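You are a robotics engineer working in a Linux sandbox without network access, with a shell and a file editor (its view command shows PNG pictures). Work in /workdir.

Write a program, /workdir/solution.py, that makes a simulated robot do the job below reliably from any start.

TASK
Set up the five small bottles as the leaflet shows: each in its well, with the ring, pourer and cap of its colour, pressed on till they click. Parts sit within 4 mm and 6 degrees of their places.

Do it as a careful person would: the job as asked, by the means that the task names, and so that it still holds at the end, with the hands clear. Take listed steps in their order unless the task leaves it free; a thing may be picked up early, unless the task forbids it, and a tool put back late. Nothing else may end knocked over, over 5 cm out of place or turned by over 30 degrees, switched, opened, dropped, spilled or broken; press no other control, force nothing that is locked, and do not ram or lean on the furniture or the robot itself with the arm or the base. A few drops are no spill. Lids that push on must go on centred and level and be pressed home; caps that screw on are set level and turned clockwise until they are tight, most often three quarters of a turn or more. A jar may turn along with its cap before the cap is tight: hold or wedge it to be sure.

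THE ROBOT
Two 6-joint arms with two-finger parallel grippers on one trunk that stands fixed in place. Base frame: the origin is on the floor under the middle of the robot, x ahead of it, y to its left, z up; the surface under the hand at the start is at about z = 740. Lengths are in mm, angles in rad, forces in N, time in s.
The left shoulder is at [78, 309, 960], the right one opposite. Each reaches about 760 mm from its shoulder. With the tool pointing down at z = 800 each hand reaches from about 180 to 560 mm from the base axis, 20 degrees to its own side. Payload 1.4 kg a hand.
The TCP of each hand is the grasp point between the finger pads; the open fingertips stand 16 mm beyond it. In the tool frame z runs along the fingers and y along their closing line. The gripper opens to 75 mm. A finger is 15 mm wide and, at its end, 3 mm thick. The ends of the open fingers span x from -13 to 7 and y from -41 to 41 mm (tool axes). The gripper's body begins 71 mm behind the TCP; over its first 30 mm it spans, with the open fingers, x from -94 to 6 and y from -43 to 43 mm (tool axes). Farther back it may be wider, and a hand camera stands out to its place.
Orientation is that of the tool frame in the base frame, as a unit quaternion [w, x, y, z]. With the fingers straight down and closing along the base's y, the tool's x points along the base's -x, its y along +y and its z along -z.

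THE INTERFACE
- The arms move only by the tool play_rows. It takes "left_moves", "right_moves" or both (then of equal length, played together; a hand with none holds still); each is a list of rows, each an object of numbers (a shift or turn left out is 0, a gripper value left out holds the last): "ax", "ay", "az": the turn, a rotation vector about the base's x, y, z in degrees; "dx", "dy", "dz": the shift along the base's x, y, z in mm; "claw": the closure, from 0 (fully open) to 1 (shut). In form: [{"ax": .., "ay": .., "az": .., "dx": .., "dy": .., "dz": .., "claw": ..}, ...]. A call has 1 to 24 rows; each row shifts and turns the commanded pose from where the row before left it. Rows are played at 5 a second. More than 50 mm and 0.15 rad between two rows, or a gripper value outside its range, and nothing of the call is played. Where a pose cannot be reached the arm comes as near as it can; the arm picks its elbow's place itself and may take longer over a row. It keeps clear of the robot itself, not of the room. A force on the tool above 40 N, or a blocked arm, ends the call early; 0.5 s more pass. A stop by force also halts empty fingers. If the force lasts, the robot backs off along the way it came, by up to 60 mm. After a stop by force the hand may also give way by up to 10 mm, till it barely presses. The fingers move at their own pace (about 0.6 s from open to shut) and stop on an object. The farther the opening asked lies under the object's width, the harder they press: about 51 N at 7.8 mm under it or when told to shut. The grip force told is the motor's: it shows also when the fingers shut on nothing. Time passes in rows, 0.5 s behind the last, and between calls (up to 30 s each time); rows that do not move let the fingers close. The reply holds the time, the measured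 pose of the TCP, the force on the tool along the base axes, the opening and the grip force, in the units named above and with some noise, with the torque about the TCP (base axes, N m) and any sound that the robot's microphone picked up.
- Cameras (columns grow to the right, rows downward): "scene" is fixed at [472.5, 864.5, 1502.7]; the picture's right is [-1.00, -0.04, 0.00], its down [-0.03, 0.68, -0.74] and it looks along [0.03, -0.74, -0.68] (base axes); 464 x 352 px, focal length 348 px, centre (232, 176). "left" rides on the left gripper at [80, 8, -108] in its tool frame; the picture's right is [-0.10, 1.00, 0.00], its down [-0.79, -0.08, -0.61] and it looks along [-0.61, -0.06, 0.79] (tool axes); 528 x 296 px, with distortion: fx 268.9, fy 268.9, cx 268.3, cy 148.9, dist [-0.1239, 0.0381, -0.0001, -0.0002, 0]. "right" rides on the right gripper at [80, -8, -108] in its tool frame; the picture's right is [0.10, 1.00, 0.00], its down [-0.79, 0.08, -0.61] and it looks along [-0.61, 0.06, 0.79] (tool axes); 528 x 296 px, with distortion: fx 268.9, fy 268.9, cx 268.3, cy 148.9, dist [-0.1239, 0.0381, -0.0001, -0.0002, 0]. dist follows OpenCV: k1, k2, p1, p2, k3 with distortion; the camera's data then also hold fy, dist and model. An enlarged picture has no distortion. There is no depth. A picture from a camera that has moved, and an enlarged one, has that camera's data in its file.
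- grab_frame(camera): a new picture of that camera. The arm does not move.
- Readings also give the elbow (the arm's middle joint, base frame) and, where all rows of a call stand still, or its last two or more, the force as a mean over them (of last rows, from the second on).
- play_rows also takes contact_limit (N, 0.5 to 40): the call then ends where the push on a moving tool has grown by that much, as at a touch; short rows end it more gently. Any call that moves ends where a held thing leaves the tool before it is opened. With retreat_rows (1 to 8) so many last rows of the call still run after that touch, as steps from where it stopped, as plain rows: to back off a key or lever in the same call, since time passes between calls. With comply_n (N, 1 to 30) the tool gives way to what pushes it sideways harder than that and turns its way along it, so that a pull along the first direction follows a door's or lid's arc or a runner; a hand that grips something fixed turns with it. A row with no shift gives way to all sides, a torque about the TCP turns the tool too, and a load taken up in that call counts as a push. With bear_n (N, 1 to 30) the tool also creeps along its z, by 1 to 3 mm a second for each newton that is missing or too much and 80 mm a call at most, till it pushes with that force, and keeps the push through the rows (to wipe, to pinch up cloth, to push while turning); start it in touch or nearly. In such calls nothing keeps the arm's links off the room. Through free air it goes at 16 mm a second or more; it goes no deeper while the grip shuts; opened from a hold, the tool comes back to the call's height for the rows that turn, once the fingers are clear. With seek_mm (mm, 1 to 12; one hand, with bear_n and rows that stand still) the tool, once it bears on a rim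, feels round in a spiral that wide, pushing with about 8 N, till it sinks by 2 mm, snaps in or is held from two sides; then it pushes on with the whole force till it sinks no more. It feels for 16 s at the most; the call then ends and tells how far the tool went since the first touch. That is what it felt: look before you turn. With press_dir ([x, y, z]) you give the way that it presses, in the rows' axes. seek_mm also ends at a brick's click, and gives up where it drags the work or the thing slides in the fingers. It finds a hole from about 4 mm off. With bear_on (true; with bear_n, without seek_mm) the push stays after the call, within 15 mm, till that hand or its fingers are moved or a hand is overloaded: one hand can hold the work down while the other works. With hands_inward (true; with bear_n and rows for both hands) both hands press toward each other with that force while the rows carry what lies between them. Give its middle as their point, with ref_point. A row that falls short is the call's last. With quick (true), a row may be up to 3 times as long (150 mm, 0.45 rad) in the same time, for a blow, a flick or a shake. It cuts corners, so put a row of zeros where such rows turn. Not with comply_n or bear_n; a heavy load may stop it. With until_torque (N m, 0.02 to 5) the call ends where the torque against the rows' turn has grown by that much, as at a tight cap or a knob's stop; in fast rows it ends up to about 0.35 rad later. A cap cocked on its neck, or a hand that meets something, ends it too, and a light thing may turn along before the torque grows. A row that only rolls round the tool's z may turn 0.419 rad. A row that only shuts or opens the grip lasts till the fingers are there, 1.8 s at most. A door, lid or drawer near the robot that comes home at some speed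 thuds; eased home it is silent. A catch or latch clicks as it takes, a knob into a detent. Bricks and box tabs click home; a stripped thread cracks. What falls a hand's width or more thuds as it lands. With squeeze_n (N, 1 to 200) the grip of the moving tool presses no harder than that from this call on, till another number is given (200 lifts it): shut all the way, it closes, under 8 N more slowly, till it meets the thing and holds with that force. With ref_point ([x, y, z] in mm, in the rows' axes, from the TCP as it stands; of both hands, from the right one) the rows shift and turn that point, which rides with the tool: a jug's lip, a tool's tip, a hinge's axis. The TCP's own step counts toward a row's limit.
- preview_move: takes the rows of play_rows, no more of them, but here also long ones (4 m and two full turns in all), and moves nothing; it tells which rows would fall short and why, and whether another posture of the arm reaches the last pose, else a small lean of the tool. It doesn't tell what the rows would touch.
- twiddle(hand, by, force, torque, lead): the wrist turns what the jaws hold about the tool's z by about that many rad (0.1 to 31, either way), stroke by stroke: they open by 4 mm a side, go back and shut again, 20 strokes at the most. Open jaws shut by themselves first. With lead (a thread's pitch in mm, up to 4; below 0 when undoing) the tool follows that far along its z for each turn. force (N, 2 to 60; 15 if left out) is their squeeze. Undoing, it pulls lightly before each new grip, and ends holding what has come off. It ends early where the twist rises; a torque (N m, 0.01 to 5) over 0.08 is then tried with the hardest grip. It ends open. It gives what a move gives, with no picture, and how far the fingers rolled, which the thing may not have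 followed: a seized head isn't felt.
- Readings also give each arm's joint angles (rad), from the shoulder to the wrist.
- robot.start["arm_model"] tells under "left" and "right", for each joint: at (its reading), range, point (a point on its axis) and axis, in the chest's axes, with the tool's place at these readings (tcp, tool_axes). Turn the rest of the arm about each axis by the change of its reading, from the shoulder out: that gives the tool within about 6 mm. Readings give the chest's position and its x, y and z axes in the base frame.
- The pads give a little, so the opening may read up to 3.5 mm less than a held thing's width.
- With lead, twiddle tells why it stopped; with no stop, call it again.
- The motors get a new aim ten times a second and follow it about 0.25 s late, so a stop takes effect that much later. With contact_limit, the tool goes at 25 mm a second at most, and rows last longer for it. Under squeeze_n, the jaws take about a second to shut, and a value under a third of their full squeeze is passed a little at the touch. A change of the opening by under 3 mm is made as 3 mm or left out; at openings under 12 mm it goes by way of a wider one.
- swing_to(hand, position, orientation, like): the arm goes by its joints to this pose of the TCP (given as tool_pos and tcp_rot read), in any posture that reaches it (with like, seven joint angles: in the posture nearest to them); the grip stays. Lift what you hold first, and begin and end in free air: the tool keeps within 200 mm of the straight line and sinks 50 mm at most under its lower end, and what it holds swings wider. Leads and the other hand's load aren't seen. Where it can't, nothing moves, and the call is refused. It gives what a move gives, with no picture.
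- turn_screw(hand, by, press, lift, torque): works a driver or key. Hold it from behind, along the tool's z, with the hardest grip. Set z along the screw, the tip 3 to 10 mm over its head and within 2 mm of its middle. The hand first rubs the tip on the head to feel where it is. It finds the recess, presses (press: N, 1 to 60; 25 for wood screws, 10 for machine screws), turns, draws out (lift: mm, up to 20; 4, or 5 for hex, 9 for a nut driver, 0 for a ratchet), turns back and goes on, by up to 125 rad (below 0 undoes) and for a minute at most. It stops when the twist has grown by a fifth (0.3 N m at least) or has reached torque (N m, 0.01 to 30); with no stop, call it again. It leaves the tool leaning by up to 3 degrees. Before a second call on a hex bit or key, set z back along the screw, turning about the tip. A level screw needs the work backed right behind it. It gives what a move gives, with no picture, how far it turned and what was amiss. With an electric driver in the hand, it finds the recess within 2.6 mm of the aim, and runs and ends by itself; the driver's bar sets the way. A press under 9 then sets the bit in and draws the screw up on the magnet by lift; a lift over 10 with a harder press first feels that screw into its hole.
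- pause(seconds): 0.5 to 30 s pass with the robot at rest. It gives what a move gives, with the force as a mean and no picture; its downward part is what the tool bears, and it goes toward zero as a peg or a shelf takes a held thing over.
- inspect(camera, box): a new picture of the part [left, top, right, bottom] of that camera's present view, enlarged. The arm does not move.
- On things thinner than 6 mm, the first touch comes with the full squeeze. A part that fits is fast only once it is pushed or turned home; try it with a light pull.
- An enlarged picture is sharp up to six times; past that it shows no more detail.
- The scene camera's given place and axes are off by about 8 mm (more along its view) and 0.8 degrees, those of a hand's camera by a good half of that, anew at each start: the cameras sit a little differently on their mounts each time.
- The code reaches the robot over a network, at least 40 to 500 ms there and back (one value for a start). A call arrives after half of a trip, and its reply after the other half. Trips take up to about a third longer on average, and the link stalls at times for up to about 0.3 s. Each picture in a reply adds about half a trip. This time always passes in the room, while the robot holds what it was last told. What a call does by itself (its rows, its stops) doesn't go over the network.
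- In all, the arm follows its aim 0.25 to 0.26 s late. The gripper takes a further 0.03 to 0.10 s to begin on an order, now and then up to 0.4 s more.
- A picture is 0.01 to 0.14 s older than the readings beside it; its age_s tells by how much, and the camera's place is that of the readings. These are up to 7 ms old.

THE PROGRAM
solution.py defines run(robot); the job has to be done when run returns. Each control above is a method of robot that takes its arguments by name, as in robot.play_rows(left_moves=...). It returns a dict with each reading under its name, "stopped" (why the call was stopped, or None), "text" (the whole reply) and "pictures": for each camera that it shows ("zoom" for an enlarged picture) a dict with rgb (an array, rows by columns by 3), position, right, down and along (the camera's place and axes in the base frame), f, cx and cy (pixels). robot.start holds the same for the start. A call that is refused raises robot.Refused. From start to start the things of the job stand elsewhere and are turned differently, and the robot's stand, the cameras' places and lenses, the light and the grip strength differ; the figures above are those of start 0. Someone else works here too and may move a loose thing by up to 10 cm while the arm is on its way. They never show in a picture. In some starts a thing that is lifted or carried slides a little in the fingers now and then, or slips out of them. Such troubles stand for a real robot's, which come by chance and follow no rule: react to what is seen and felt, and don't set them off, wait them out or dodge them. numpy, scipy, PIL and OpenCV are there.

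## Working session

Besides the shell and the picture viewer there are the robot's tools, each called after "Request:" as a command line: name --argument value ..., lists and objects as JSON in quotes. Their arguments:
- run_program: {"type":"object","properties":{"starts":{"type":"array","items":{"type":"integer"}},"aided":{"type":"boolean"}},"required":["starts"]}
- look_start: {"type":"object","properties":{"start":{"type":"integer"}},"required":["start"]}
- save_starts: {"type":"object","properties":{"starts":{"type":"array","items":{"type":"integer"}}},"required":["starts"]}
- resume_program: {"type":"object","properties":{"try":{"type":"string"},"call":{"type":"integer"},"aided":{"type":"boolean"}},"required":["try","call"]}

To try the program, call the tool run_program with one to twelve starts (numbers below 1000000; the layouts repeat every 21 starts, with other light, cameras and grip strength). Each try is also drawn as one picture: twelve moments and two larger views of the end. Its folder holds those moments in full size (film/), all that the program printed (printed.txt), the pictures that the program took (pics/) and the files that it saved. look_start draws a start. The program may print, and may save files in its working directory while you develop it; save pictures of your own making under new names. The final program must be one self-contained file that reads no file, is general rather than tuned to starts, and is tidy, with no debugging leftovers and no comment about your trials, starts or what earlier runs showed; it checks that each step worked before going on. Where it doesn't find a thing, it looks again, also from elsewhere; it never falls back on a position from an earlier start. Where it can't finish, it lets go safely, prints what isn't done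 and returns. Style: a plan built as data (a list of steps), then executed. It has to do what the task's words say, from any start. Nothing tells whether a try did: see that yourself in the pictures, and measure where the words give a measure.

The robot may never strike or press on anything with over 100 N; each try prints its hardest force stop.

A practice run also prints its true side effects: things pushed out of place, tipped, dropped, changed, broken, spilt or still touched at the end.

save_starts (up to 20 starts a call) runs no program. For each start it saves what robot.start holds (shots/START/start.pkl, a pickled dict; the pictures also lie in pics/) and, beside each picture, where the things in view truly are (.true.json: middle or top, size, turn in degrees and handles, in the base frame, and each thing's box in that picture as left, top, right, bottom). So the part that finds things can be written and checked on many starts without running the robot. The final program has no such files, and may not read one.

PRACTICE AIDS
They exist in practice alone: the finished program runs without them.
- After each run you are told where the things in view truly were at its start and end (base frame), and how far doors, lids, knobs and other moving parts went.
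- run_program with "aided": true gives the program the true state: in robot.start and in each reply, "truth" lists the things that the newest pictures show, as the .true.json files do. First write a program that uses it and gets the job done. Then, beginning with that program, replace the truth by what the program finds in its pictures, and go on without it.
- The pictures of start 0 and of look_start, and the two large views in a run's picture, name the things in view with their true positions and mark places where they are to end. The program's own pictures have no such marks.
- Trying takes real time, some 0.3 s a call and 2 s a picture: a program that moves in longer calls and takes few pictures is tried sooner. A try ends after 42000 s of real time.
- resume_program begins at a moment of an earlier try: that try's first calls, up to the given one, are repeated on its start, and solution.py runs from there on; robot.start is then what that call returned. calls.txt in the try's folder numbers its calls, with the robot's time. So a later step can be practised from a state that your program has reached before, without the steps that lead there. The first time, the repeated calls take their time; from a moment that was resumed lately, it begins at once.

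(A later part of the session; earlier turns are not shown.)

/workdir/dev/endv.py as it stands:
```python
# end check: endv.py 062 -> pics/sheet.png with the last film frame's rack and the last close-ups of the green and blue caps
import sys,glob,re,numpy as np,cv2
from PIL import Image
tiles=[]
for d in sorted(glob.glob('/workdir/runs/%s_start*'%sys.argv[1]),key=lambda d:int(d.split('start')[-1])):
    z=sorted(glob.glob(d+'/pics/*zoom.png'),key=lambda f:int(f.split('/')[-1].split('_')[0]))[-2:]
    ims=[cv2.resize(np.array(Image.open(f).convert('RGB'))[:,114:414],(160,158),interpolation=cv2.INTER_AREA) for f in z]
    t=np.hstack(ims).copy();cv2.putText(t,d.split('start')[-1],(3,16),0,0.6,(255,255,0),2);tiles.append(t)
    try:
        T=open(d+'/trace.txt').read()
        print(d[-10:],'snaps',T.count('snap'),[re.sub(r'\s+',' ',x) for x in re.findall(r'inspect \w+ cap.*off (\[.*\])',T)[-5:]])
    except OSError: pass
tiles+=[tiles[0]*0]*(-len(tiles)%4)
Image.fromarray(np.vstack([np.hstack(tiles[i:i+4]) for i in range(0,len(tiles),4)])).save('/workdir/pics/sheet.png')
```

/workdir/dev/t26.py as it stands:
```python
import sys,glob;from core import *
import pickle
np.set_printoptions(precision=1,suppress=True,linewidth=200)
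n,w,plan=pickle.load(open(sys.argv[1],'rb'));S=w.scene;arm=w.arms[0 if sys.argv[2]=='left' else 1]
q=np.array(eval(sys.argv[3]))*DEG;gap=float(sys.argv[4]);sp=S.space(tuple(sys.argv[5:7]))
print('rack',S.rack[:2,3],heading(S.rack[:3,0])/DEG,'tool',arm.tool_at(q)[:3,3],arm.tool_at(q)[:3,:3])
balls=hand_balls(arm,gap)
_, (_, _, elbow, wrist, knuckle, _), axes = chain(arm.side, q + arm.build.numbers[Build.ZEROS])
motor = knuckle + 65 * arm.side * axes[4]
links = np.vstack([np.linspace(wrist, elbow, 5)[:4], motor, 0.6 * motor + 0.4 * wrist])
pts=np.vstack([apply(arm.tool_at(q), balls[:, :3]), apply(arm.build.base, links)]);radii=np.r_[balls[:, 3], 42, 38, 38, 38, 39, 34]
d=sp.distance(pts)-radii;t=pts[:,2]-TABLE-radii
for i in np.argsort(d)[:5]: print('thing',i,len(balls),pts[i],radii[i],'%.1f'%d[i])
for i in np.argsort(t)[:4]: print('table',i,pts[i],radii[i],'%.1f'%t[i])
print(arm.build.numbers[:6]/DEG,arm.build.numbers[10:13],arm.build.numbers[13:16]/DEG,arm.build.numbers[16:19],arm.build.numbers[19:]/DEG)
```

Request:
run_program --starts '[60,61,67,76,77,78,79,80,81,82,84,105]'

```text
start 60: the program ran to its end; ended at 1673 s after 1065 calls; force stops 0; side effects: none; picture: runs/063_start60/film.png
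truly, at the start (base frame, mm): small vodka bottle middle [494.0, -381.0, 817.0], turned -176.0 degrees; orange neck ring middle [378.0, 102.0, 748.0], turned -93.0 degrees; small schnapps bottle middle [617.0, 483.0, 817.0], turned -47.0 degrees; red neck ring middle [429.0, 171.0, 748.0], turned -174.0 degrees; small puree bottle middle [377.0, -381.0, 817.0], turned -113.0 degrees; purple neck ring middle [427.0, 61.0, 748.0], turned -42.0 degrees; small cordial bottle middle [654.0, 359.0, 817.0], turned -148.0 degrees; green neck ring middle [350.0, -34.0, 748.0], turned 108.0 degrees; small syrup bottle middle [490.0, 364.0, 817.0], turned -76.0 degrees; blue neck ring middle [473.0, 272.0, 748.0], turned -166.0 degrees; orange pourer middle [335.0, -295.0, 753.0], turned 130.0 degrees; orange dust cap middle [334.0, 181.0, 749.0], turned -54.0 degrees; red pourer middle [254.0, -407.0, 753.0], turned 12.0 degrees; red dust cap middle [270.0, -9.0, 749.0], turned -148.0 degrees; purple pourer middle [398.0, -193.0, 753.0], turned -31.0 degrees; purple dust cap middle [608.0, 148.0, 749.0], turned -133.0 degrees
truly, at the end (base frame, mm): small vodka bottle middle [548.0, 150.0, 823.0], turned -109.0 degrees; orange neck ring middle [549.0, 150.0, 880.0], turned -79.0 degrees; small schnapps bottle middle [528.0, 81.0, 823.0], turned -90.0 degrees; red neck ring middle [529.0, 81.0, 880.0], turned -178.0 degrees; small puree bottle middle [510.0, 11.0, 823.0], turned -67.0 degrees; purple neck ring middle [509.0, 10.0, 880.0], turned -53.0 degrees; small cordial bottle middle [492.0, -57.0, 823.0], turned 154.0 degrees; green neck ring middle [492.0, -56.0, 880.0], turned 100.0 degrees; small syrup bottle middle [472.0, -126.0, 823.0], turned -130.0 degrees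; blue neck ring middle [473.0, -127.0, 880.0], turned 153.0 degrees; orange pourer middle [548.0, 150.0, 911.0], turned 177.0 degrees; orange dust cap middle [548.0, 150.0, 932.0], turned 166.0 degrees; red pourer middle [528.0, 81.0, 911.0], turned -141.0 degrees; red dust cap middle [528.0, 81.0, 932.0], turned 167.0 degrees; purple pourer middle [510.0, 11.0, 911.0], turned -179.0 degrees; purple dust cap middle [510.0, 11.0, 932.0], turned 117.0 degrees
[1065] All five bottles are set up.
calls 1065 sim 1673 real 1757 cpu 73

start 61: the program ran to its end; ended at 1983 s after 1173 calls; force stops 0; side effects: none; picture: runs/063_start61/film.png
truly, at the start (base frame, mm): small vodka bottle middle [504.0, -382.0, 817.0], turned -10.0 degrees; orange neck ring middle [655.0, 319.0, 748.0], turned 132.0 degrees; small schnapps bottle middle [394.0, 356.0, 817.0], turned -28.0 degrees; red neck ring middle [564.0, 502.0, 748.0], turned 127.0 degrees; small puree bottle middle [558.0, -229.0, 817.0], turned -49.0 degrees; purple neck ring middle [519.0, -137.0, 748.0], turned -77.0 degrees; small cordial bottle middle [543.0, 395.0, 817.0], turned 0.0 degrees; green neck ring middle [642.0, 243.0, 748.0], turned 6.0 degrees; small syrup bottle middle [450.0, 265.0, 817.0], turned 61.0 degrees; blue neck ring middle [378.0, 126.0, 748.0], turned 120.0 degrees; orange pourer middle [461.0, -180.0, 753.0], turned -4.0 degrees; orange dust cap middle [384.0, 243.0, 749.0], turned -53.0 degrees; red pourer middle [424.0, -257.0, 753.0], turned 45.0 degrees; red dust cap middle [332.0, 221.0, 749.0], turned -61.0 degrees; purple pourer middle [328.0, 72.0, 753.0], turned 113.0 degrees; purple dust cap middle [240.0, -41.0, 749.0], turned -117.0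 degrees
truly, at the end (base frame, mm): small vodka bottle middle [548.0, 220.0, 823.0], turned 48.0 degrees; orange neck ring middle [548.0, 219.0, 880.0], turned 120.0 degrees; small schnapps bottle middle [528.0, 152.0, 823.0], turned -57.0 degrees; red neck ring middle [529.0, 151.0, 880.0], turned 88.0 degrees; small puree bottle middle [510.0, 81.0, 823.0], turned -16.0 degrees; purple neck ring middle [510.0, 81.0, 880.0], turned -102.0 degrees; small cordial bottle middle [491.0, 13.0, 823.0], turned -46.0 degrees; green neck ring middle [492.0, 13.0, 880.0], turned 6.0 degrees; small syrup bottle middle [473.0, -56.0, 823.0], turned 27.0 degrees; blue neck ring middle [474.0, -56.0, 880.0], turned 108.0 degrees; orange pourer middle [548.0, 220.0, 911.0], turned -136.0 degrees; orange dust cap middle [548.0, 220.0, 932.0], turned -152.0 degrees; red pourer middle [528.0, 152.0, 911.0], turned -116.0 degrees; red dust cap middle [528.0, 152.0, 932.0], turned 161.0 degrees; purple pourer middle [510.0, 81.0, 911.0], turned 131.0 degrees; purple dust cap middle [510.0, 81.0, 932.0], turned 177.0 degrees
[1001] the green cap: it is not before the fingers
[1173] All five bottles are set up.
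calls 1173 sim 1983 real 1969 cpu 68

start 67: the program ran to its end; ended at 2068 s after 1356 calls; force stops 0; side effects: none; picture: runs/063_start67/film.png
truly, at the start (base frame, mm): small vodka bottle middle [263.0, -244.0, 817.0], turned 151.0 degrees; orange neck ring middle [411.0, 540.0, 748.0], turned -42.0 degrees; small schnapps bottle middle [568.0, 655.0, 817.0], turned -84.0 degrees; red neck ring middle [342.0, 178.0, 748.0], turned 149.0 degrees; small puree bottle middle [570.0, -65.0, 817.0], turned -16.0 degrees; purple neck ring middle [374.0, 480.0, 748.0], turned -59.0 degrees; small cordial bottle middle [625.0, 720.0, 817.0], turned 151.0 degrees; green neck ring middle [636.0, 359.0, 748.0], turned -28.0 degrees; small syrup bottle middle [612.0, 563.0, 817.0], turned -63.0 degrees; blue neck ring middle [408.0, 344.0, 748.0], turned -16.0 degrees; orange pourer middle [257.0, 110.0, 753.0], turned -67.0 degrees; orange dust cap middle [643.0, 443.0, 749.0], turned 52.0 degrees; red pourer middle [414.0, -33.0, 753.0], turned 101.0 degrees; red dust cap middle [330.0, 257.0, 749.0], turned 19.0 degrees; purple pourer middle [373.0, -1.0, 752.0], turned -118.0 degrees; purple dust cap middle [493.0, 461.0, 749.0], turned 140.0 degrees
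truly, at the end (base frame, mm): small vodka bottle middle [547.0, 363.0, 823.0], turned -130.0 degrees; orange neck ring middle [547.0, 364.0, 880.0], turned -69.0 degrees; small schnapps bottle middle [528.0, 294.0, 823.0], turned -119.0 degrees; red neck ring middle [529.0, 294.0, 880.0], turned 180.0 degrees; small puree bottle middle [510.0, 225.0, 823.0], turned 6.0 degrees; purple neck ring middle [510.0, 225.0, 880.0], turned -95.0 degrees; small cordial bottle middle [492.0, 156.0, 823.0], turned 90.0 degrees; green neck ring middle [492.0, 155.0, 880.0], turned -53.0 degrees; small syrup bottle middle [472.0, 86.0, 823.0], turned -116.0 degrees; blue neck ring middle [472.0, 86.0, 880.0], turned -50.0 degrees; orange pourer middle [547.0, 363.0, 911.0], turned 174.0 degrees; orange dust cap middle [547.0, 363.0, 932.0], turned -106.0 degrees; red pourer middle [528.0, 294.0, 911.0], turned -100.0 degrees; red dust cap middle [528.0, 294.0, 932.0], turned 178.0 degrees; purple pourer middle [510.0, 225.0, 911.0], turned -166.0 degrees; purple dust cap middle [510.0, 225.0, 932.0], turned 170.0 degrees
[841] the purple pourer: it lies differently now
[1356] All five bottles are set up.
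calls 1356 sim 2068 real 1975 cpu 72

start 76: the program ran to its end; ended at 1534 s after 1118 calls; force stops 0; side effects: none; picture: runs/063_start76/film.png
truly, at the start (base frame, mm): small vodka bottle middle [422.0, -396.0, 817.0], turned -163.0 degrees; orange neck ring middle [386.0, -12.0, 748.0], turned 141.0 degrees; small schnapps bottle middle [658.0, 225.0, 817.0], turned 107.0 degrees; red neck ring middle [407.0, 279.0, 748.0], turned 58.0 degrees; small puree bottle middle [433.0, -233.0, 817.0], turned -120.0 degrees; purple neck ring middle [634.0, -240.0, 748.0], turned -3.0 degrees; small cordial bottle middle [433.0, 91.0, 817.0], turned 0.0 degrees; green neck ring middle [700.0, 316.0, 748.0], turned -152.0 degrees; small syrup bottle middle [664.0, 430.0, 817.0], turned 121.0 degrees; blue neck ring middle [456.0, 213.0, 748.0], turned 42.0 degrees; orange pourer middle [268.0, -368.0, 752.0], turned -100.0 degrees; orange dust cap middle [469.0, 404.0, 749.0], turned 58.0 degrees; red pourer middle [237.0, -144.0, 752.0], turned -120.0 degrees; red dust cap middle [338.0, 131.0, 749.0], turned -129.0 degrees; purple pourer middle [221.0, -243.0, 752.0], turned 174.0 degrees; purple dust cap middle [372.0, 180.0, 749.0], turned 128.0 degrees
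truly, at the end (base frame, mm): small vodka bottle middle [583.0, 184.0, 823.0], turned -94.0 degrees; orange neck ring middle [584.0, 185.0, 880.0], turned 170.0 degrees; small schnapps bottle middle [563.0, 116.0, 823.0], turned 93.0 degrees; red neck ring middle [564.0, 116.0, 880.0], turned 42.0 degrees; small puree bottle middle [545.0, 48.0, 823.0], turned -95.0 degrees; purple neck ring middle [545.0, 48.0, 880.0], turned 26.0 degrees; small cordial bottle middle [527.0, -21.0, 823.0], turned -4.0 degrees; green neck ring middle [528.0, -21.0, 880.0], turned 173.0 degrees; small syrup bottle middle [508.0, -91.0, 823.0], turned 66.0 degrees; blue neck ring middle [509.0, -91.0, 880.0], turned 14.0 degrees; orange pourer middle [583.0, 184.0, 911.0], turned -128.0 degrees; orange dust cap middle [583.0, 184.0, 932.0], turned 167.0 degrees; red pourer middle [563.0, 116.0, 911.0], turned -153.0 degrees; red dust cap middle [563.0, 116.0, 932.0], turned 157.0 degrees; purple pourer middle [545.0, 48.0, 911.0], turned -156.0 degrees; purple dust cap middle [545.0, 48.0, 932.0], turned -122.0 degrees
[1118] All five bottles are set up.
calls 1118 sim 1534 real 1546 cpu 57

start 77: the program ran to its end; ended at 1646 s after 1170 calls; force stops 0; side effects: none; picture: runs/063_start77/film.png
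truly, at the start (base frame, mm): small vodka bottle middle [472.0, -245.0, 817.0], turned -64.0 degrees; orange neck ring middle [434.0, 390.0, 748.0], turned -24.0 degrees; small schnapps bottle middle [437.0, 557.0, 817.0], turned -16.0 degrees; red neck ring middle [465.0, 470.0, 748.0], turned 87.0 degrees; small puree bottle middle [564.0, -321.0, 817.0], turned 41.0 degrees; purple neck ring middle [382.0, 106.0, 748.0], turned 7.0 degrees; small cordial bottle middle [567.0, 410.0, 817.0], turned 26.0 degrees; green neck ring middle [648.0, 273.0, 748.0], turned -152.0 degrees; small syrup bottle middle [532.0, 318.0, 817.0], turned 76.0 degrees; blue neck ring middle [420.0, 169.0, 748.0], turned -18.0 degrees; orange pourer middle [502.0, 95.0, 776.0], turned -27.0 degrees; orange dust cap middle [392.0, 297.0, 749.0], turned -128.0 degrees; red pourer middle [391.0, -309.0, 753.0], turned -167.0 degrees; red dust cap middle [476.0, -156.0, 749.0], turned -104.0 degrees; purple pourer middle [288.0, 6.0, 752.0], turned 86.0 degrees; purple dust cap middle [362.0, 235.0, 749.0], turned -129.0 degrees
truly, at the end (base frame, mm): small vodka bottle middle [547.0, 222.0, 823.0], turned -21.0 degrees; orange neck ring middle [547.0, 222.0, 880.0], turned -47.0 degrees; small schnapps bottle middle [529.0, 153.0, 823.0], turned -68.0 degrees; red neck ring middle [530.0, 153.0, 880.0], turned 52.0 degrees; small puree bottle middle [511.0, 81.0, 823.0], turned 82.0 degrees; purple neck ring middle [511.0, 80.0, 880.0], turned 9.0 degrees; small cordial bottle middle [491.0, 14.0, 823.0], turned -19.0 degrees; green neck ring middle [492.0, 13.0, 880.0], turned 177.0 degrees; small syrup bottle middle [473.0, -55.0, 823.0], turned 34.0 degrees; blue neck ring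 middle [474.0, -55.0, 880.0], turned -45.0 degrees; orange pourer middle [547.0, 222.0, 911.0], turned -61.0 degrees; orange dust cap middle [547.0, 222.0, 932.0], turned 174.0 degrees; red pourer middle [529.0, 153.0, 911.0], turned -107.0 degrees; red dust cap middle [529.0, 153.0, 932.0], turned -131.0 degrees; purple pourer middle [511.0, 81.0, 911.0], turned 24.0 degrees; purple dust cap middle [511.0, 81.0, 932.0], turned 165.0 degrees
[665] the purple pourer: the fingers did not close on it as they should
[683] the purple pourer: the fingers did not close on it as they should
[777] the green pourer: the right arm met something
[1170] All five bottles are set up.
calls 1170 sim 1646 real 1718 cpu 66

start 78: the program ran to its end; ended at 1842 s after 1200 calls; force stops 0; side effects: none; picture: runs/063_start78/film.png
truly, at the start (base frame, mm): small vodka bottle middle [447.0, -363.0, 817.0], turned 107.0 degrees; orange neck ring middle [391.0, 73.0, 748.0], turned 118.0 degrees; small schnapps bottle middle [455.0, 417.0, 817.0], turned -117.0 degrees; red neck ring middle [323.0, 279.0, 748.0], turned 28.0 degrees; small puree bottle middle [505.0, -293.0, 817.0], turned 123.0 degrees; purple neck ring middle [316.0, 101.0, 748.0], turned 29.0 degrees; small cordial bottle middle [441.0, 295.0, 817.0], turned 149.0 degrees; green neck ring middle [413.0, 222.0, 748.0], turned -42.0 degrees; small syrup bottle middle [562.0, 408.0, 817.0], turned 150.0 degrees; blue neck ring middle [372.0, 380.0, 748.0], turned 156.0 degrees; orange pourer middle [379.0, -109.0, 752.0], turned -131.0 degrees; orange dust cap middle [675.0, 274.0, 749.0], turned -53.0 degrees; red pourer middle [212.0, -318.0, 753.0], turned -174.0 degrees; red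 dust cap middle [327.0, 209.0, 749.0], turned 5.0 degrees; purple pourer middle [482.0, -201.0, 753.0], turned 32.0 degrees; purple dust cap middle [390.0, -11.0, 749.0], turned 53.0 degrees
truly, at the end (base frame, mm): small vodka bottle middle [547.0, 222.0, 823.0], turned 172.0 degrees; orange neck ring middle [548.0, 223.0, 880.0], turned 137.0 degrees; small schnapps bottle middle [528.0, 153.0, 823.0], turned -152.0 degrees; red neck ring middle [529.0, 153.0, 880.0], turned 45.0 degrees; small puree bottle middle [510.0, 81.0, 823.0], turned 160.0 degrees; purple neck ring middle [509.0, 81.0, 880.0], turned 10.0 degrees; small cordial bottle middle [491.0, 14.0, 823.0], turned 117.0 degrees; green neck ring middle [492.0, 14.0, 880.0], turned -64.0 degrees; small syrup bottle middle [473.0, -56.0, 823.0], turned 97.0 degrees; blue neck ring middle [473.0, -55.0, 880.0], turned 103.0 degrees; orange pourer middle [547.0, 222.0, 911.0], turned -136.0 degrees; orange dust cap middle [547.0, 222.0, 932.0], turned 149.0 degrees; red pourer middle [528.0, 153.0, 911.0], turned -103.0 degrees; red dust cap middle [528.0, 153.0, 932.0], turned 164.0 degrees; purple pourer middle [510.0, 81.0, 911.0], turned -153.0 degrees; purple dust cap middle [510.0, 81.0, 932.0], turned -133.0 degrees
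[1200] All five bottles are set up.
calls 1200 sim 1842 real 1886 cpu 65

start 79: the program ran to its end; ended at 1563 s after 1146 calls; force stops 0; side effects: none; picture: runs/063_start79/film.png
truly, at the start (base frame, mm): small vodka bottle middle [414.0, -173.0, 817.0], turned 171.0 degrees; orange neck ring middle [366.0, 210.0, 748.0], turned 119.0 degrees; small schnapps bottle middle [487.0, 484.0, 817.0], turned 127.0 degrees; red neck ring middle [400.0, 442.0, 748.0], turned 2.0 degrees; small puree bottle middle [532.0, -93.0, 817.0], turned -76.0 degrees; purple neck ring middle [405.0, 107.0, 748.0], turned -117.0 degrees; small cordial bottle middle [609.0, 568.0, 817.0], turned -63.0 degrees; green neck ring middle [395.0, 274.0, 748.0], turned -40.0 degrees; small syrup bottle middle [631.0, 461.0, 817.0], turned 119.0 degrees; blue neck ring middle [479.0, 320.0, 748.0], turned -164.0 degrees; orange pourer middle [441.0, -46.0, 753.0], turned 115.0 degrees; orange dust cap middle [341.0, 130.0, 749.0], turned 178.0 degrees; red pourer middle [275.0, 110.0, 752.0], turned 93.0 degrees; red dust cap middle [447.0, 246.0, 749.0], turned 83.0 degrees; purple pourer middle [369.0, -84.0, 753.0], turned 100.0 degrees; purple dust cap middle [348.0, 319.0, 749.0], turned 40.0 degrees
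truly, at the end (base frame, mm): small vodka bottle middle [583.0, 328.0, 823.0], turned -133.0 degrees; orange neck ring middle [583.0, 328.0, 880.0], turned 144.0 degrees; small schnapps bottle middle [564.0, 258.0, 823.0], turned 99.0 degrees; red neck ring middle [563.0, 259.0, 880.0], turned -27.0 degrees; small puree bottle middle [545.0, 188.0, 823.0], turned -50.0 degrees; purple neck ring middle [544.0, 188.0, 880.0], turned -99.0 degrees; small cordial bottle middle [526.0, 119.0, 823.0], turned -111.0 degrees; green neck ring middle [527.0, 119.0, 880.0], turned -57.0 degrees; small syrup bottle middle [508.0, 50.0, 823.0], turned 74.0 degrees; blue neck ring middle [508.0, 49.0, 880.0], turned 153.0 degrees; orange pourer middle [583.0, 328.0, 911.0], turned -159.0 degrees; orange dust cap middle [583.0, 328.0, 932.0], turned -148.0 degrees; red pourer middle [564.0, 258.0, 911.0], turned 164.0 degrees; red dust cap middle [564.0, 258.0, 932.0], turned 171.0 degrees; purple pourer middle [545.0, 188.0, 911.0], turned 156.0 degrees; purple dust cap middle [545.0, 188.0, 932.0], turned 163.0 degrees
[483] the blue ring: it is not before the fingers
[489] the blue ring: it is not where it was
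[1146] All five bottles are set up.
calls 1146 sim 1563 real 1592 cpu 58

start 80: the program ran to its end; ended at 2285 s after 1287 calls; force stops 0; side effects: none; picture: runs/063_start80/film.png
truly, at the start (base frame, mm): small vodka bottle middle [541.0, -329.0, 817.0], turned -122.0 degrees; orange neck ring middle [453.0, 222.0, 748.0], turned -167.0 degrees; small schnapps bottle middle [690.0, 456.0, 817.0], turned 51.0 degrees; red neck ring middle [563.0, 302.0, 748.0], turned -59.0 degrees; small puree bottle middle [494.0, -228.0, 817.0], turned -83.0 degrees; purple neck ring middle [348.0, 169.0, 748.0], turned 91.0 degrees; small cordial bottle middle [423.0, 328.0, 817.0], turned -74.0 degrees; green neck ring middle [536.0, 403.0, 748.0], turned -120.0 degrees; small syrup bottle middle [677.0, 306.0, 817.0], turned -13.0 degrees; blue neck ring middle [395.0, 117.0, 748.0], turned 7.0 degrees; orange pourer middle [569.0, -400.0, 753.0], turned 145.0 degrees; orange dust cap middle [490.0, 283.0, 749.0], turned -34.0 degrees; red pourer middle [413.0, -176.0, 753.0], turned -143.0 degrees; red dust cap middle [273.0, -51.0, 749.0], turned -156.0 degrees; purple pourer middle [266.0, -345.0, 753.0], turned -87.0 degrees; purple dust cap middle [631.0, 237.0, 749.0], turned -174.0 degrees
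truly, at the end (base frame, mm): small vodka bottle middle [582.0, 187.0, 823.0], turned -46.0 degrees; orange neck ring middle [583.0, 188.0, 880.0], turned -173.0 degrees; small schnapps bottle middle [564.0, 117.0, 823.0], turned 18.0 degrees; red neck ring middle [565.0, 116.0, 880.0], turned -80.0 degrees; small puree bottle middle [546.0, 46.0, 823.0], turned -58.0 degrees; purple neck ring middle [545.0, 46.0, 880.0], turned 50.0 degrees; small cordial bottle middle [526.0, -22.0, 823.0], turned -114.0 degrees; green neck ring middle [527.0, -22.0, 880.0], turned -166.0 degrees; small syrup bottle middle [508.0, -91.0, 823.0], turned -57.0 degrees; blue neck ring middle [509.0, -91.0, 880.0], turned -20.0 degrees; orange pourer middle [582.0, 187.0, 911.0], turned -136.0 degrees; orange dust cap middle [582.0, 187.0, 932.0], turned 167.0 degrees; red pourer middle [564.0, 117.0, 911.0], turned -152.0 degrees; red dust cap middle [564.0, 117.0, 932.0], turned -177.0 degrees; purple pourer middle [546.0, 46.0, 911.0], turned -151.0 degrees; purple dust cap middle [546.0, 46.0, 932.0], turned 175.0 degrees
[183] the orange bottle: the right arm strayed
[404] the orange ring: it is not where it was
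[506] the purple ring did not go in; lining it up again
[515] the purple ring did not go in; lining it up again
[525] the purple ring did not go in; lining it up again
[1099] the purple cap: the left arm met something
[1287] All five bottles are set up.
calls 1287 sim 2285 real 2189 cpu 74

start 81: the program ran to its end; ended at 1380 s after 1032 calls; force stops 0; side effects: none; picture: runs/063_start81/film.png
truly, at the start (base frame, mm): small vodka bottle middle [494.0, -381.0, 817.0], turned -176.0 degrees; orange neck ring middle [378.0, 102.0, 748.0], turned -93.0 degrees; small schnapps bottle middle [617.0, 482.0, 817.0], turned -47.0 degrees; red neck ring middle [429.0, 171.0, 748.0], turned -174.0 degrees; small puree bottle middle [377.0, -381.0, 817.0], turned -113.0 degrees; purple neck ring middle [427.0, 61.0, 748.0], turned -42.0 degrees; small cordial bottle middle [654.0, 359.0, 817.0], turned -148.0 degrees; green neck ring middle [350.0, -34.0, 748.0], turned 108.0 degrees; small syrup bottle middle [490.0, 364.0, 817.0], turned -76.0 degrees; blue neck ring middle [473.0, 272.0, 748.0], turned -166.0 degrees; orange pourer middle [335.0, -295.0, 753.0], turned 130.0 degrees; orange dust cap middle [334.0, 181.0, 749.0], turned -54.0 degrees; red pourer middle [254.0, -407.0, 753.0], turned 12.0 degrees; red dust cap middle [270.0, -9.0, 749.0], turned -148.0 degrees; purple pourer middle [398.0, -193.0, 753.0], turned -31.0 degrees; purple dust cap middle [608.0, 148.0, 749.0], turned -133.0 degrees
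truly, at the end (base frame, mm): small vodka bottle middle [548.0, 149.0, 823.0], turned -109.0 degrees; orange neck ring middle [549.0, 149.0, 880.0], turned -81.0 degrees; small schnapps bottle middle [528.0, 82.0, 823.0], turned -90.0 degrees; red neck ring middle [529.0, 81.0, 880.0], turned -177.0 degrees; small puree bottle middle [510.0, 11.0, 823.0], turned -66.0 degrees; purple neck ring middle [510.0, 10.0, 880.0], turned -41.0 degrees; small cordial bottle middle [491.0, -57.0, 823.0], turned 154.0 degrees; green neck ring middle [491.0, -56.0, 880.0], turned 96.0 degrees; small syrup bottle middle [472.0, -126.0, 823.0], turned -130.0 degrees; blue neck ring middle [473.0, -127.0, 880.0], turned 153.0 degrees; orange pourer middle [548.0, 149.0, 911.0], turned -178.0 degrees; orange dust cap middle [548.0, 149.0, 932.0], turned 162.0 degrees; red pourer middle [528.0, 82.0, 911.0], turned -141.0 degrees; red dust cap middle [528.0, 82.0, 932.0], turned 168.0 degrees; purple pourer middle [510.0, 11.0, 911.0], turned -179.0 degrees; purple dust cap middle [510.0, 11.0, 932.0], turned 130.0 degrees
[1032] All five bottles are set up.
calls 1032 sim 1380 real 1514 cpu 75

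start 82: the program ran to its end; ended at 1875 s after 1123 calls; force stops 0; side effects: none; picture: runs/063_start82/film.png
truly, at the start (base frame, mm): small vodka bottle middle [504.0, -382.0, 817.0], turned -10.0 degrees; orange neck ring middle [655.0, 319.0, 748.0], turned 132.0 degrees; small schnapps bottle middle [394.0, 356.0, 817.0], turned -28.0 degrees; red neck ring middle [564.0, 502.0, 748.0], turned 127.0 degrees; small puree bottle middle [558.0, -229.0, 817.0], turned -49.0 degrees; purple neck ring middle [519.0, -137.0, 748.0], turned -77.0 degrees; small cordial bottle middle [543.0, 395.0, 817.0], turned 0.0 degrees; green neck ring middle [642.0, 243.0, 748.0], turned 6.0 degrees; small syrup bottle middle [450.0, 265.0, 817.0], turned 61.0 degrees; blue neck ring middle [378.0, 126.0, 748.0], turned 120.0 degrees; orange pourer middle [461.0, -180.0, 753.0], turned -4.0 degrees; orange dust cap middle [384.0, 243.0, 749.0], turned -53.0 degrees; red pourer middle [424.0, -257.0, 753.0], turned 45.0 degrees; red dust cap middle [332.0, 221.0, 749.0], turned -61.0 degrees; purple pourer middle [328.0, 72.0, 753.0], turned 113.0 degrees; purple dust cap middle [240.0, -41.0, 749.0], turned -117.0 degrees
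truly, at the end (base frame, mm): small vodka bottle middle [548.0, 221.0, 823.0], turned 48.0 degrees; orange neck ring middle [548.0, 222.0, 880.0], turned 122.0 degrees; small schnapps bottle middle [528.0, 152.0, 823.0], turned -57.0 degrees; red neck ring middle [529.0, 152.0, 880.0], turned 89.0 degrees; small puree bottle middle [511.0, 81.0, 823.0], turned -16.0 degrees; purple neck ring middle [510.0, 81.0, 880.0], turned -105.0 degrees; small cordial bottle middle [491.0, 13.0, 823.0], turned -47.0 degrees; green neck ring middle [491.0, 14.0, 880.0], turned 29.0 degrees; small syrup bottle middle [473.0, -56.0, 823.0], turned 26.0 degrees; blue neck ring middle [472.0, -56.0, 880.0], turned 107.0 degrees; orange pourer middle [548.0, 221.0, 911.0], turned -138.0 degrees; orange dust cap middle [548.0, 221.0, 932.0], turned -165.0 degrees; red pourer middle [528.0, 152.0, 911.0], turned -117.0 degrees; red dust cap middle [528.0, 152.0, 932.0], turned 160.0 degrees; purple pourer middle [511.0, 81.0, 911.0], turned 138.0 degrees; purple dust cap middle [511.0, 81.0, 932.0], turned 130.0 degrees
[902] the purple cap: it is not before the fingers
[909] the purple cap: it is not where it was
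[965] the green cap: it is not before the fingers
[1123] All five bottles are set up.
calls 1123 sim 1875 real 1871 cpu 68

start 84: the program ran to its end; ended at 1776 s after 1206 calls; force stops 0; side effects: none; picture: runs/063_start84/film.png
truly, at the start (base frame, mm): small vodka bottle middle [493.0, -267.0, 817.0], turned 54.0 degrees; orange neck ring middle [729.0, 266.0, 748.0], turned 53.0 degrees; small schnapps bottle middle [478.0, 210.0, 817.0], turned 88.0 degrees; red neck ring middle [790.0, 394.0, 748.0], turned -34.0 degrees; small puree bottle middle [563.0, -225.0, 817.0], turned 180.0 degrees; purple neck ring middle [382.0, 52.0, 748.0], turned -104.0 degrees; small cordial bottle middle [584.0, 357.0, 817.0], turned 92.0 degrees; green neck ring middle [443.0, 374.0, 748.0], turned -179.0 degrees; small syrup bottle middle [551.0, 459.0, 817.0], turned -14.0 degrees; blue neck ring middle [436.0, 114.0, 748.0], turned -150.0 degrees; orange pourer middle [269.0, -133.0, 752.0], turned 102.0 degrees; orange dust cap middle [728.0, 338.0, 749.0], turned 66.0 degrees; red pourer middle [337.0, -302.0, 753.0], turned 111.0 degrees; red dust cap middle [490.0, 65.0, 749.0], turned 176.0 degrees; purple pourer middle [499.0, -152.0, 753.0], turned -172.0 degrees; purple dust cap middle [452.0, 491.0, 749.0], turned 74.0 degrees
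truly, at the end (base frame, mm): small vodka bottle middle [617.0, 220.0, 823.0], turned 85.0 degrees; orange neck ring middle [616.0, 220.0, 880.0], turned 61.0 degrees; small schnapps bottle middle [599.0, 153.0, 823.0], turned 86.0 degrees; red neck ring middle [599.0, 153.0, 880.0], turned -55.0 degrees; small puree bottle middle [581.0, 82.0, 823.0], turned -153.0 degrees; purple neck ring middle [581.0, 81.0, 880.0], turned -90.0 degrees; small cordial bottle middle [562.0, 14.0, 823.0], turned 56.0 degrees; green neck ring middle [563.0, 14.0, 880.0], turned 142.0 degrees; small syrup bottle middle [544.0, -55.0, 823.0], turned -69.0 degrees; blue neck ring middle [544.0, -54.0, 880.0], turned -173.0 degrees; orange pourer middle [617.0, 220.0, 911.0], turned -148.0 degrees; orange dust cap middle [617.0, 220.0, 932.0], turned -116.0 degrees; red pourer middle [599.0, 153.0, 911.0], turned -163.0 degrees; red dust cap middle [599.0, 153.0, 932.0], turned -155.0 degrees; purple pourer middle [581.0, 82.0, 911.0], turned 3.0 degrees; purple dust cap middle [581.0, 82.0, 932.0], turned 157.0 degrees
[684] the purple pourer: it lies differently now
[817] the blue pourer: it lies differently now
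[976] the red cap: it is not before the fingers
[1206] All five bottles are set up.
calls 1206 sim 1776 real 1818 cpu 67

start 105: the program ran to its end; ended at 2049 s after 1332 calls; force stops 0; side effects: none; picture: runs/063_start105/film.png
truly, at the start (base frame, mm): small vodka bottle middle [493.0, -267.0, 817.0], turned 54.0 degrees; orange neck ring middle [729.0, 266.0, 748.0], turned 53.0 degrees; small schnapps bottle middle [478.0, 210.0, 817.0], turned 88.0 degrees; red neck ring middle [790.0, 394.0, 748.0], turned -34.0 degrees; small puree bottle middle [563.0, -225.0, 817.0], turned 180.0 degrees; purple neck ring middle [382.0, 52.0, 748.0], turned -104.0 degrees; small cordial bottle middle [584.0, 357.0, 817.0], turned 92.0 degrees; green neck ring middle [443.0, 374.0, 748.0], turned -179.0 degrees; small syrup bottle middle [551.0, 459.0, 817.0], turned -14.0 degrees; blue neck ring middle [436.0, 114.0, 748.0], turned -150.0 degrees; orange pourer middle [269.0, -133.0, 752.0], turned 102.0 degrees; orange dust cap middle [728.0, 338.0, 749.0], turned 66.0 degrees; red pourer middle [337.0, -302.0, 753.0], turned 111.0 degrees; red dust cap middle [490.0, 65.0, 749.0], turned 176.0 degrees; purple pourer middle [499.0, -152.0, 753.0], turned -172.0 degrees; purple dust cap middle [452.0, 491.0, 749.0], turned 74.0 degrees
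truly, at the end (base frame, mm): small vodka bottle middle [617.0, 220.0, 823.0], turned 85.0 degrees; orange neck ring middle [618.0, 221.0, 880.0], turned 15.0 degrees; small schnapps bottle middle [600.0, 152.0, 823.0], turned 87.0 degrees; red neck ring middle [600.0, 152.0, 880.0], turned -62.0 degrees; small puree bottle middle [581.0, 82.0, 823.0], turned -153.0 degrees; purple neck ring middle [581.0, 83.0, 880.0], turned -89.0 degrees; small cordial bottle middle [562.0, 13.0, 823.0], turned 55.0 degrees; green neck ring middle [563.0, 13.0, 880.0], turned 150.0 degrees; small syrup bottle middle [544.0, -56.0, 823.0], turned -66.0 degrees; blue neck ring middle [545.0, -56.0, 880.0], turned -168.0 degrees; orange pourer middle [617.0, 220.0, 911.0], turned -149.0 degrees; orange dust cap middle [617.0, 220.0, 932.0], turned -120.0 degrees; red pourer middle [600.0, 152.0, 911.0], turned -161.0 degrees; red dust cap middle [600.0, 152.0, 932.0], turned -117.0 degrees; purple pourer middle [581.0, 82.0, 911.0], turned 69.0 degrees; purple dust cap middle [581.0, 82.0, 932.0], turned 88.0 degrees
[708] the red pourer: the left arm met something
[890] the blue pourer: it lies differently now
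[1135] the purple cap: it is not before the fingers
[1140] the purple cap: it is not where it was
[1332] All five bottles are set up.
calls 1332 sim 2049 real 2017 cpu 80
```

```bash
cd /workdir/dev; python3 endv.py 063 | cut -c1-22 | tr '\n' ';'; echo; cd ../runs; show(){ awk -v a=$2 -v b=$3 '$1>=a && $1<=b' 063_start$1/trace.txt | grep -v "alt d" | cut -c1-170; echo; }; show 77 645 700; show 80 168 186; show 80 497 537
```

```text
63_start60 snaps 10 [';63_start61 snaps 10 [';63_start67 snaps 10 [';63_start76 snaps 10 [';63_start77 snaps 10 [';63_start78 snaps 10 [';63_start79 snaps 10 [';63_start80 snaps 10 [';63_start81 snaps 10 [';63_start82 snaps 10 [';63_start84 snaps 10 [';3_start105 snaps 10 [';
 646   870 ===== fit ('pourer', 'purple') real 874
 646   870 pick ('pourer', 'purple') left 81 c3.8 gap40 
 650   876  measure pourer [287.6  14.2 755.8] ax [-57 -76 -31] mis 0.07 cov 118 was [288.6  13.8 755.8]
 652   880  last look [ 68.   61.8  65.7  74.7 105.  -57.6]
 653   880     refind pourer d [-0.5 -0.2  0.3] tilt 0.6 mis 0.17 cov 106
 656   884    settle from [-2.4 -1.7 -5.2]
 662   890  reached err [-1.6 -2.1 -3.9] turn 1.2
 663   891    shut 29.8
 665   894 !! the purple pourer: the fingers did not close on it as they should
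 665   894 pick ('pourer', 'purple') left 90 c4.9 gap40 
 669   900  measure pourer [287.6  15.5 755.8] ax [-58 -75 -31] mis 0.05 cov 130 was [287.6  14.2 755.8]
 671   903  last look [ 64.6  54.   76.   66.2  98.7 -62.5]
 672   903     refind pourer d [0.7 0.4 0.8] tilt 0.3 mis 0.04 cov 117
 680   911  reached err [-1.  -2.9 -2.3] turn 0.6
 681   912    shut 26.6
 683   916 !! the purple pourer: the fingers did not close on it as they should
 683   916 pick ('pourer', 'purple') right -108 c1.2 gap34 relay
 689   931  measure pourer [288.1  16.3 755.8] ax [-51 -80 -31] mis 0.15 cov 124 was [287.6  15.5 755.8]
 691   934  last look [54.5 46.2 79.9 51.8 89.1  0.9]
 692   934     refind pourer d [ 0.1 -0.2 -0.4] tilt 0.5 mis 0.13 cov 117
 697   940  reached err [0.  0.5 0.6] turn 1.1
 698   941    shut 14.8
 699   943  picked gap 14.7 pourer [12.6 -0.  10.9] ax [96  0 29] mis 1.00 cov 0
 699   943 put_down

 169   245  last look [ -2.7  21.3 148.7 -70.6  91.8   1.5]
 172   251  reached err [ 0.2  0.9 -0.6] turn 0.2
 173   253    shut 24.7
 174   253     refind bottle d [-0.6 -0.3 -0.2] tilt 0.4 mis 0.13 cov 87
 175   256  picked gap 24.7 bottle [143.5  -0.7  28.2] ax [-98   1 -17] mis 0.13 cov 87
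 175   256 put_in
 179   266     refind bottle d [ 0.2 -0.5 -0.2] tilt 0.0 mis 0.12 cov 87
 179   266  sight [0. 0. 0.] held bottle [143.7  -1.1  28.2] ax [-98   1 -17] mis 0.12 cov 87
 182   269     refind bottle d [-0.2  0.1  0.1] tilt 0.1 mis 0.12 cov 86
 182   269  sight [0. 0. 0.] held bottle [143.6  -1.   28.2] ax [-98   1 -18] mis 0.12 cov 86
 183   271    give up strayed q [43.2 68.2 40.4 -0.2 90.7  2.3] tool [590.2 196.6 911.2] gap 24.7
 183   271 !! the orange bottle: the right arm strayed
 186   277 put_down

 497   812     refind ring d [0.5 0.5 1. ] tilt 0.3 mis 0.53 cov 62
 498   815  picked gap 35.7 ring [ 6.7 -0.2 17.8] ax [-64   0 -77] mis 0.42 cov 60
 498   815 put_in
 501   820     refind bottle d [ 6.1  4.5 -1.1] tilt 0.4 mis 0.24 cov 106
 501   820     refind ring d [-0.   0.1 -0.4] tilt 2.1 mis 0.20 cov 67
 501   820  sight [ 6.1  4.5 -1.1] held ring [ 7.1 -0.1 17.9] ax [-66   0 -75] mis 0.20 cov 67
 504   826  hover [-0.4 -0.4 40.5] lean 9.1 
 506   831  lowered False [ 7.8  5.1 34. ]
 506   831 !! the purple ring did not go in; lining it up again
 511   838     refind bottle d [ 6.7  5.7 -1.3] tilt 0.5 mis 0.23 cov 112
 511   838     refind ring d [ 0.2  0.7 -0.3] tilt 0.2 mis 0.17 cov 67
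 511   838  sight [ 6.7  5.7 -1.3] held ring [ 7.   0.5 18.5] ax [-66  -1 -75] mis 0.17 cov 67
 513   844  hover [ 0.1 -0.1 40.4] lean 9.1 
 515   849  lowered False [ 8.1  5.1 32.5]
 515   849 !! the purple ring did not go in; lining it up again
 520   856     refind bottle d [ 6.5  5.8 -1.2] tilt 0.6 mis 0.25 cov 111
 520   856     refind ring d [ 0.2  0.1 -0. ] tilt 0.4 mis 0.22 cov 64
 520   856  sight [ 6.5  5.8 -1.2] held ring [ 6.9  0.5 18.6] ax [-67  -1 -75] mis 0.22 cov 64
 523   862  hover [-0.4 -0.6 38.7] lean 8.9 
 525   867  lowered False [ 9.4  6.3 32.5]
 525   867 !! the purple ring did not go in; lining it up again
 530   874     refind bottle d [ 7.7  5.8 -1.5] tilt 0.5 mis 0.24 cov 112
 530   874     refind ring d [0.2 0.  0.4] tilt 0.2 mis 0.20 cov 60
 530   874  sight [ 7.7  5.8 -1.5] held ring [ 6.4  0.4 18.5] ax [-67  -1 -74] mis 0.20 cov 60
 531   878  hover [-0.4 -0.  40.5] lean 9.2 
```

View /workdir/pics/sheet.png

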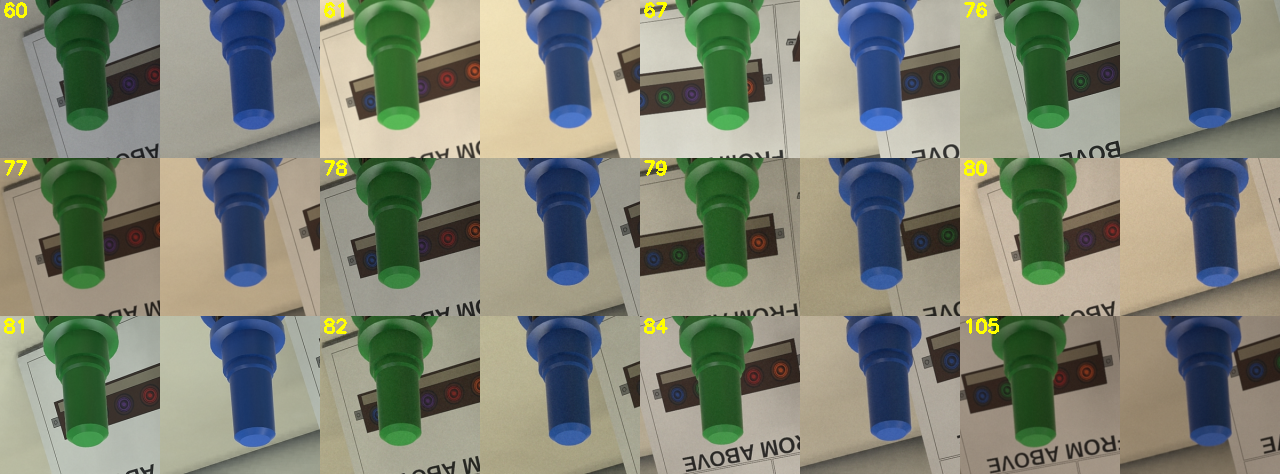

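```bash
cd /workdir/runs; for f in 063_start77 063_start80 063_start105; do grep -B6 "give up met" $f/trace.txt | grep -v "alt d" | cut -c1-170; echo; done; grep -h "give up met" 05[1389]_*/trace.txt 06[01]_*/trace.txt | cut -c1-140
```

```text
 761  1042 pick ('pourer', 'green') right 81 c0.3 gap40 
 766  1054  measure pourer [235.1  19.  755.8] ax [ 90 -32 -31] mis 0.14 cov 128 was [233.8   6.9 755.8]
 768  1056  measure pourer [235.1  19.  755.8] ax [ 90 -31 -31] mis 0.11 cov 133 was [235.1  19.  755.8]
 770  1059  last look [41.  49.8 88.1 54.8 66.  60.9]
 771  1059     refind pourer d [ 0.2 -0.1  1.6] tilt 0.9 mis 0.10 cov 112
 773  1062    settle from [-4.5 -0.1 -5.6]
 777  1066    give up met something q [42.2 53.4 87.8 52.8 65.4 62.8] tool [254.9  13.9 764. ] gap 28.1

1083  1914  measure cap [640.7 244.8 749.3] ax [-99 -16  -3] mis 0.13 cov 85 was [640.7 245.  749.3]
1085  1918  last look [ -3.7  69.2  46.8  44.1  43.6 -73.4]
1086  1918     refind cap d [ 0.4 -4.6 -1.2] tilt 2.9 mis 0.02 cov 34
1086  1918  drift [ 0.4 -4.6 -1.2]
1088  1922    settle from [-4.2 -0.8 -5.1]
1095  1931    settle from [ -8.7  -0.2 -10.9]
1099  1936    give up met something q [ -3.7  73.2  44.5  44.2  42.5 -72.7] tool [630.2 247.4 763.5] gap 41.8

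 684  1034  lowered True [ 0.5 -0.   1.3]
 686  1037 press
 690  1044     refind pourer d [-1.9 -0.3  2.6] tilt 1.3 mis 0.51 cov 29
 694  1048     refind pourer d [-2.  -2.1  1.8] tilt 1.1 mis 0.53 cov 43
 698  1053     refind pourer d [-1.3  0.3  2.7] tilt 0.8 mis 0.33 cov 44
 698  1053  inspect left pourer [610.1 154.4 902.2] ax [ -1   0 100] mis 0.33 cov 44 off [-0.9  2.4  2.7]
 708  1067    give up met something q [ 11.7  49.5  48.9  51.7  76.1 -19.3] tool [606.7 160.1 931.3] gap 38.1

 724  1079    give up met something q [-8.5 51.3 98.1 50.8 63.5 47.1] tool [ 378.6 -246.6  763.5] gap 39.5
 743  1101    give up met something q [ -4.2  43.2 106.6  41.3  71.8  52.2] tool [ 376.9 -242.1  763.4] gap 39.5
 761  1122    give up met something q [-10.2  56.5  92.6  56.6  58.7  43.7] tool [ 381.  -246.8  763.5] gap 39.5
 780  1143    give up met something q [-7.9 50.3 99.2 49.3 64.1 47.2] tool [ 378.9 -245.   763.4] gap 39.9
 673   970    give up met something q [ 53.4  36.2 106.9  19.   89.   -6.6] tool [300.6  34.7 772.6] gap 15.8
 868  1272    give up met something q [ 44.   53.   89.   56.1 111.8 -44.6] tool [369.  138.  763.6] gap 39.7
 884  1293    give up met something q [ 44.   53.   89.   56.2 111.8 -44.5] tool [368.6 138.4 763.6] gap 39.7
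 651  1067    give up met something q [ 26.8  72.8  46.3  23.5  80.7 107.3] tool [622.2  62.4 796.1] gap 30.7
 674  1102    give up met something q [ 29.2  75.6  37.8  32.   90.  107.4] tool [624.7  66.  794.8] gap 30.0
 680   923    give up met something q [  5.9  39.5 107.7  41.  132.8 106.3] tool [411.2 345.8 764.1] gap 55.1
 704   957    give up met something q [ -13.1   32.7  108.6   43.8   71.8 -109.8] tool [403.9 365.8 784.1] gap 54.4
 731  1083    give up met something q [-7.  50.4 98.7 50.2 65.3 47.4] tool [ 377.  -242.8  763.4] gap 39.5
1738  2925    give up met something q [ 22.   48.8 106.2  22.1  46.7 110.3] tool [383.7 -20.7 767.4] gap 39.1
 719  1027    give up met something q [43.5 57.3 80.5 60.4 68.9 51.1] tool [253.9   5.7 762.6] gap 40.1
 398   691    give up met something q [-22.   79.3  38.1  14.9  96.1 -87. ] tool [683.9 607.8 784.3] gap 0.0
```

```bash
cd /workdir/dev; ck(){ ls ../runs/$1/ck_* | awk -F'ck_' -v n=$2 '{ if ($2+0<=n) f=$0 } END {print f}'; }; 
python3 t26.py $(ck 063_start77 777) right "[42.2,53.4,87.8,52.8,65.4,62.8]" 28.1 pourer green | sed -n '1,5p;9,10p'; echo
python3 t26.py $(ck 062_start71 601) right "[-25.1,31.3,145.,26.,62.,65.6]" 39.8 pourer red | sed -n '1,5p;9,10p'; echo
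python3 t26.py $(ck 062_start72 552) right "[38.,30.3,133.1,39.1,95.,-44.5]" 28.4 pourer orange | sed -n '1,5p;9,10p'; echo
python3 t26.py $(ck 062_start73 671) left "[-25.6,67.8,59.1,77.8,74.6,12.6]" 39.8 pourer red | sed -n '1,5p;9,10p'; echo
python3 t26.py $(ck 063_start80 1099) left "[-3.7,73.2,44.5,44.2,42.5,-72.7]" 41.8 cap purple | sed -n '1,5p;9,10p'; echo
python3 t26.py $(ck 063_start105 708) left "[11.7,49.5,48.9,51.7,76.1,-19.3]" 38.1 pourer red | sed -n '1,5p;9,10p'; grep -n "give up met" ../runs/05[1389]_*/trace.txt | cut -c1-50
```

```text
rack [504.9  82.9] -104.78047751364477 tool [254.9  14.2 764. ] [[-0.8  0.3 -0.4]
 [ 0.3  0.9  0.1]
 [ 0.5 -0.  -0.9]]
thing 51 85 [317.7 -29.6 777.4] 6.189655172413794 7.4
thing 56 85 [339.9 -38.8 784. ] 7.4206896551724135 9.9
table 0 [255.   30.6 750.3] 1.8231034482758632 8.5
table 31 [244.2   0.8 751.1] 1.8231034482758632 9.3

rack [551.3 110.8] -105.71530987472794 tool [ 229.8 -255.1  764.8] [[ 0.2  1.  -0.1]
 [ 0.8 -0.1  0.5]
 [ 0.5 -0.2 -0.8]]
thing 62 85 [ 201.  -366.1  800.4] 15.0 12.4
thing 65 85 [ 204.7 -346.9  812.4] 15.0 15.7
table 0 [ 249.  -249.8  748. ] 1.8231034482758632 6.2
table 1 [ 249.5 -247.1  749.7] 1.8231034482758632 7.9

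rack [506.7 155.8] -104.75195064078609 tool [ 213.9 -236.3  766.5] [[-0.1 -1.  -0.2]
 [-0.9  0.2 -0.3]
 [ 0.4  0.2 -0.9]]
thing 47 85 [ 243.5 -189.   776. ] 5.103448275862069 3.7
thing 43 85 [ 238.4 -206.1  769.2] 4.162068965517242 9.2
table 31 [ 226.3 -242.4  750. ] 1.8231034482758632 8.2
table 32 [ 226.  -245.4  751.2] 1.8231034482758632 9.3

rack [507.5 226.7] -104.68017937384964 tool [405.5 406.  769.5] [[-0.7 -0.7 -0.3]
 [-0.6  0.7 -0.4]
 [ 0.5 -0.1 -0.9]]
thing 25 85 [456.2 495.2 783.5] 7.4206896551724135 13.9
thing 75 85 [460.2 514.7 787.7] 5.0 14.0
table 0 [388.  416.2 753.2] 1.8231034482758632 11.4
table 1 [385.7 414.4 754.8] 1.8231034482758632 13.0

rack [542.2  47.4] -104.79716388651755 tool [630.2 247.6 763.6] [[-0.2  0.9  0.2]
 [ 0.6  0.3 -0.7]
 [-0.8  0.  -0.6]]
thing 31 85 [612.5 229.3 755.2] 1.8231034482758632 1.9
thing 34 85 [611.4 231.  761.1] 2.206896551724139 3.0
table 33 [611.2 233.3 750.2] 1.8231034482758632 8.3
table 2 [654.4 247.5 750.8] 1.8231034482758632 8.9

rack [592.9  82.6] -104.8203280805109 tool [607.1 160.5 932. ] [[-0.7  0.6  0.5]
 [ 0.5  0.8 -0.3]
 [-0.6  0.  -0.8]]
thing 33 85 [598.5 141.1 917.3] 1.8231034482758632 16.6
thing 32 85 [600.7 139.6 919.2] 1.8231034482758632 18.3
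table 33 [598.5 141.1 917.3] 1.8231034482758632 175.5
table 2 [622.1 175.5 917.3] 1.8231034482758632 175.5
../runs/059_start46/trace.txt:331: 724  1079    gi
../runs/059_start46/trace.txt:338: 743  1101    gi
../runs/059_start46/trace.txt:345: 761  1122    gi
../runs/059_start46/trace.txt:352: 780  1143    gi
../runs/059_start49/trace.txt:303: 673   970    gi
../runs/059_start49/trace.txt:412: 868  1272    gi
../runs/059_start49/trace.txt:419: 884  1293    gi
../runs/059_start52/trace.txt:289: 651  1067    gi
../runs/059_start52/trace.txt:300: 674  1102    gi
../runs/059_start53/trace.txt:187: 680   923    gi
../runs/059_start53/trace.txt:203: 704   957    gi
```

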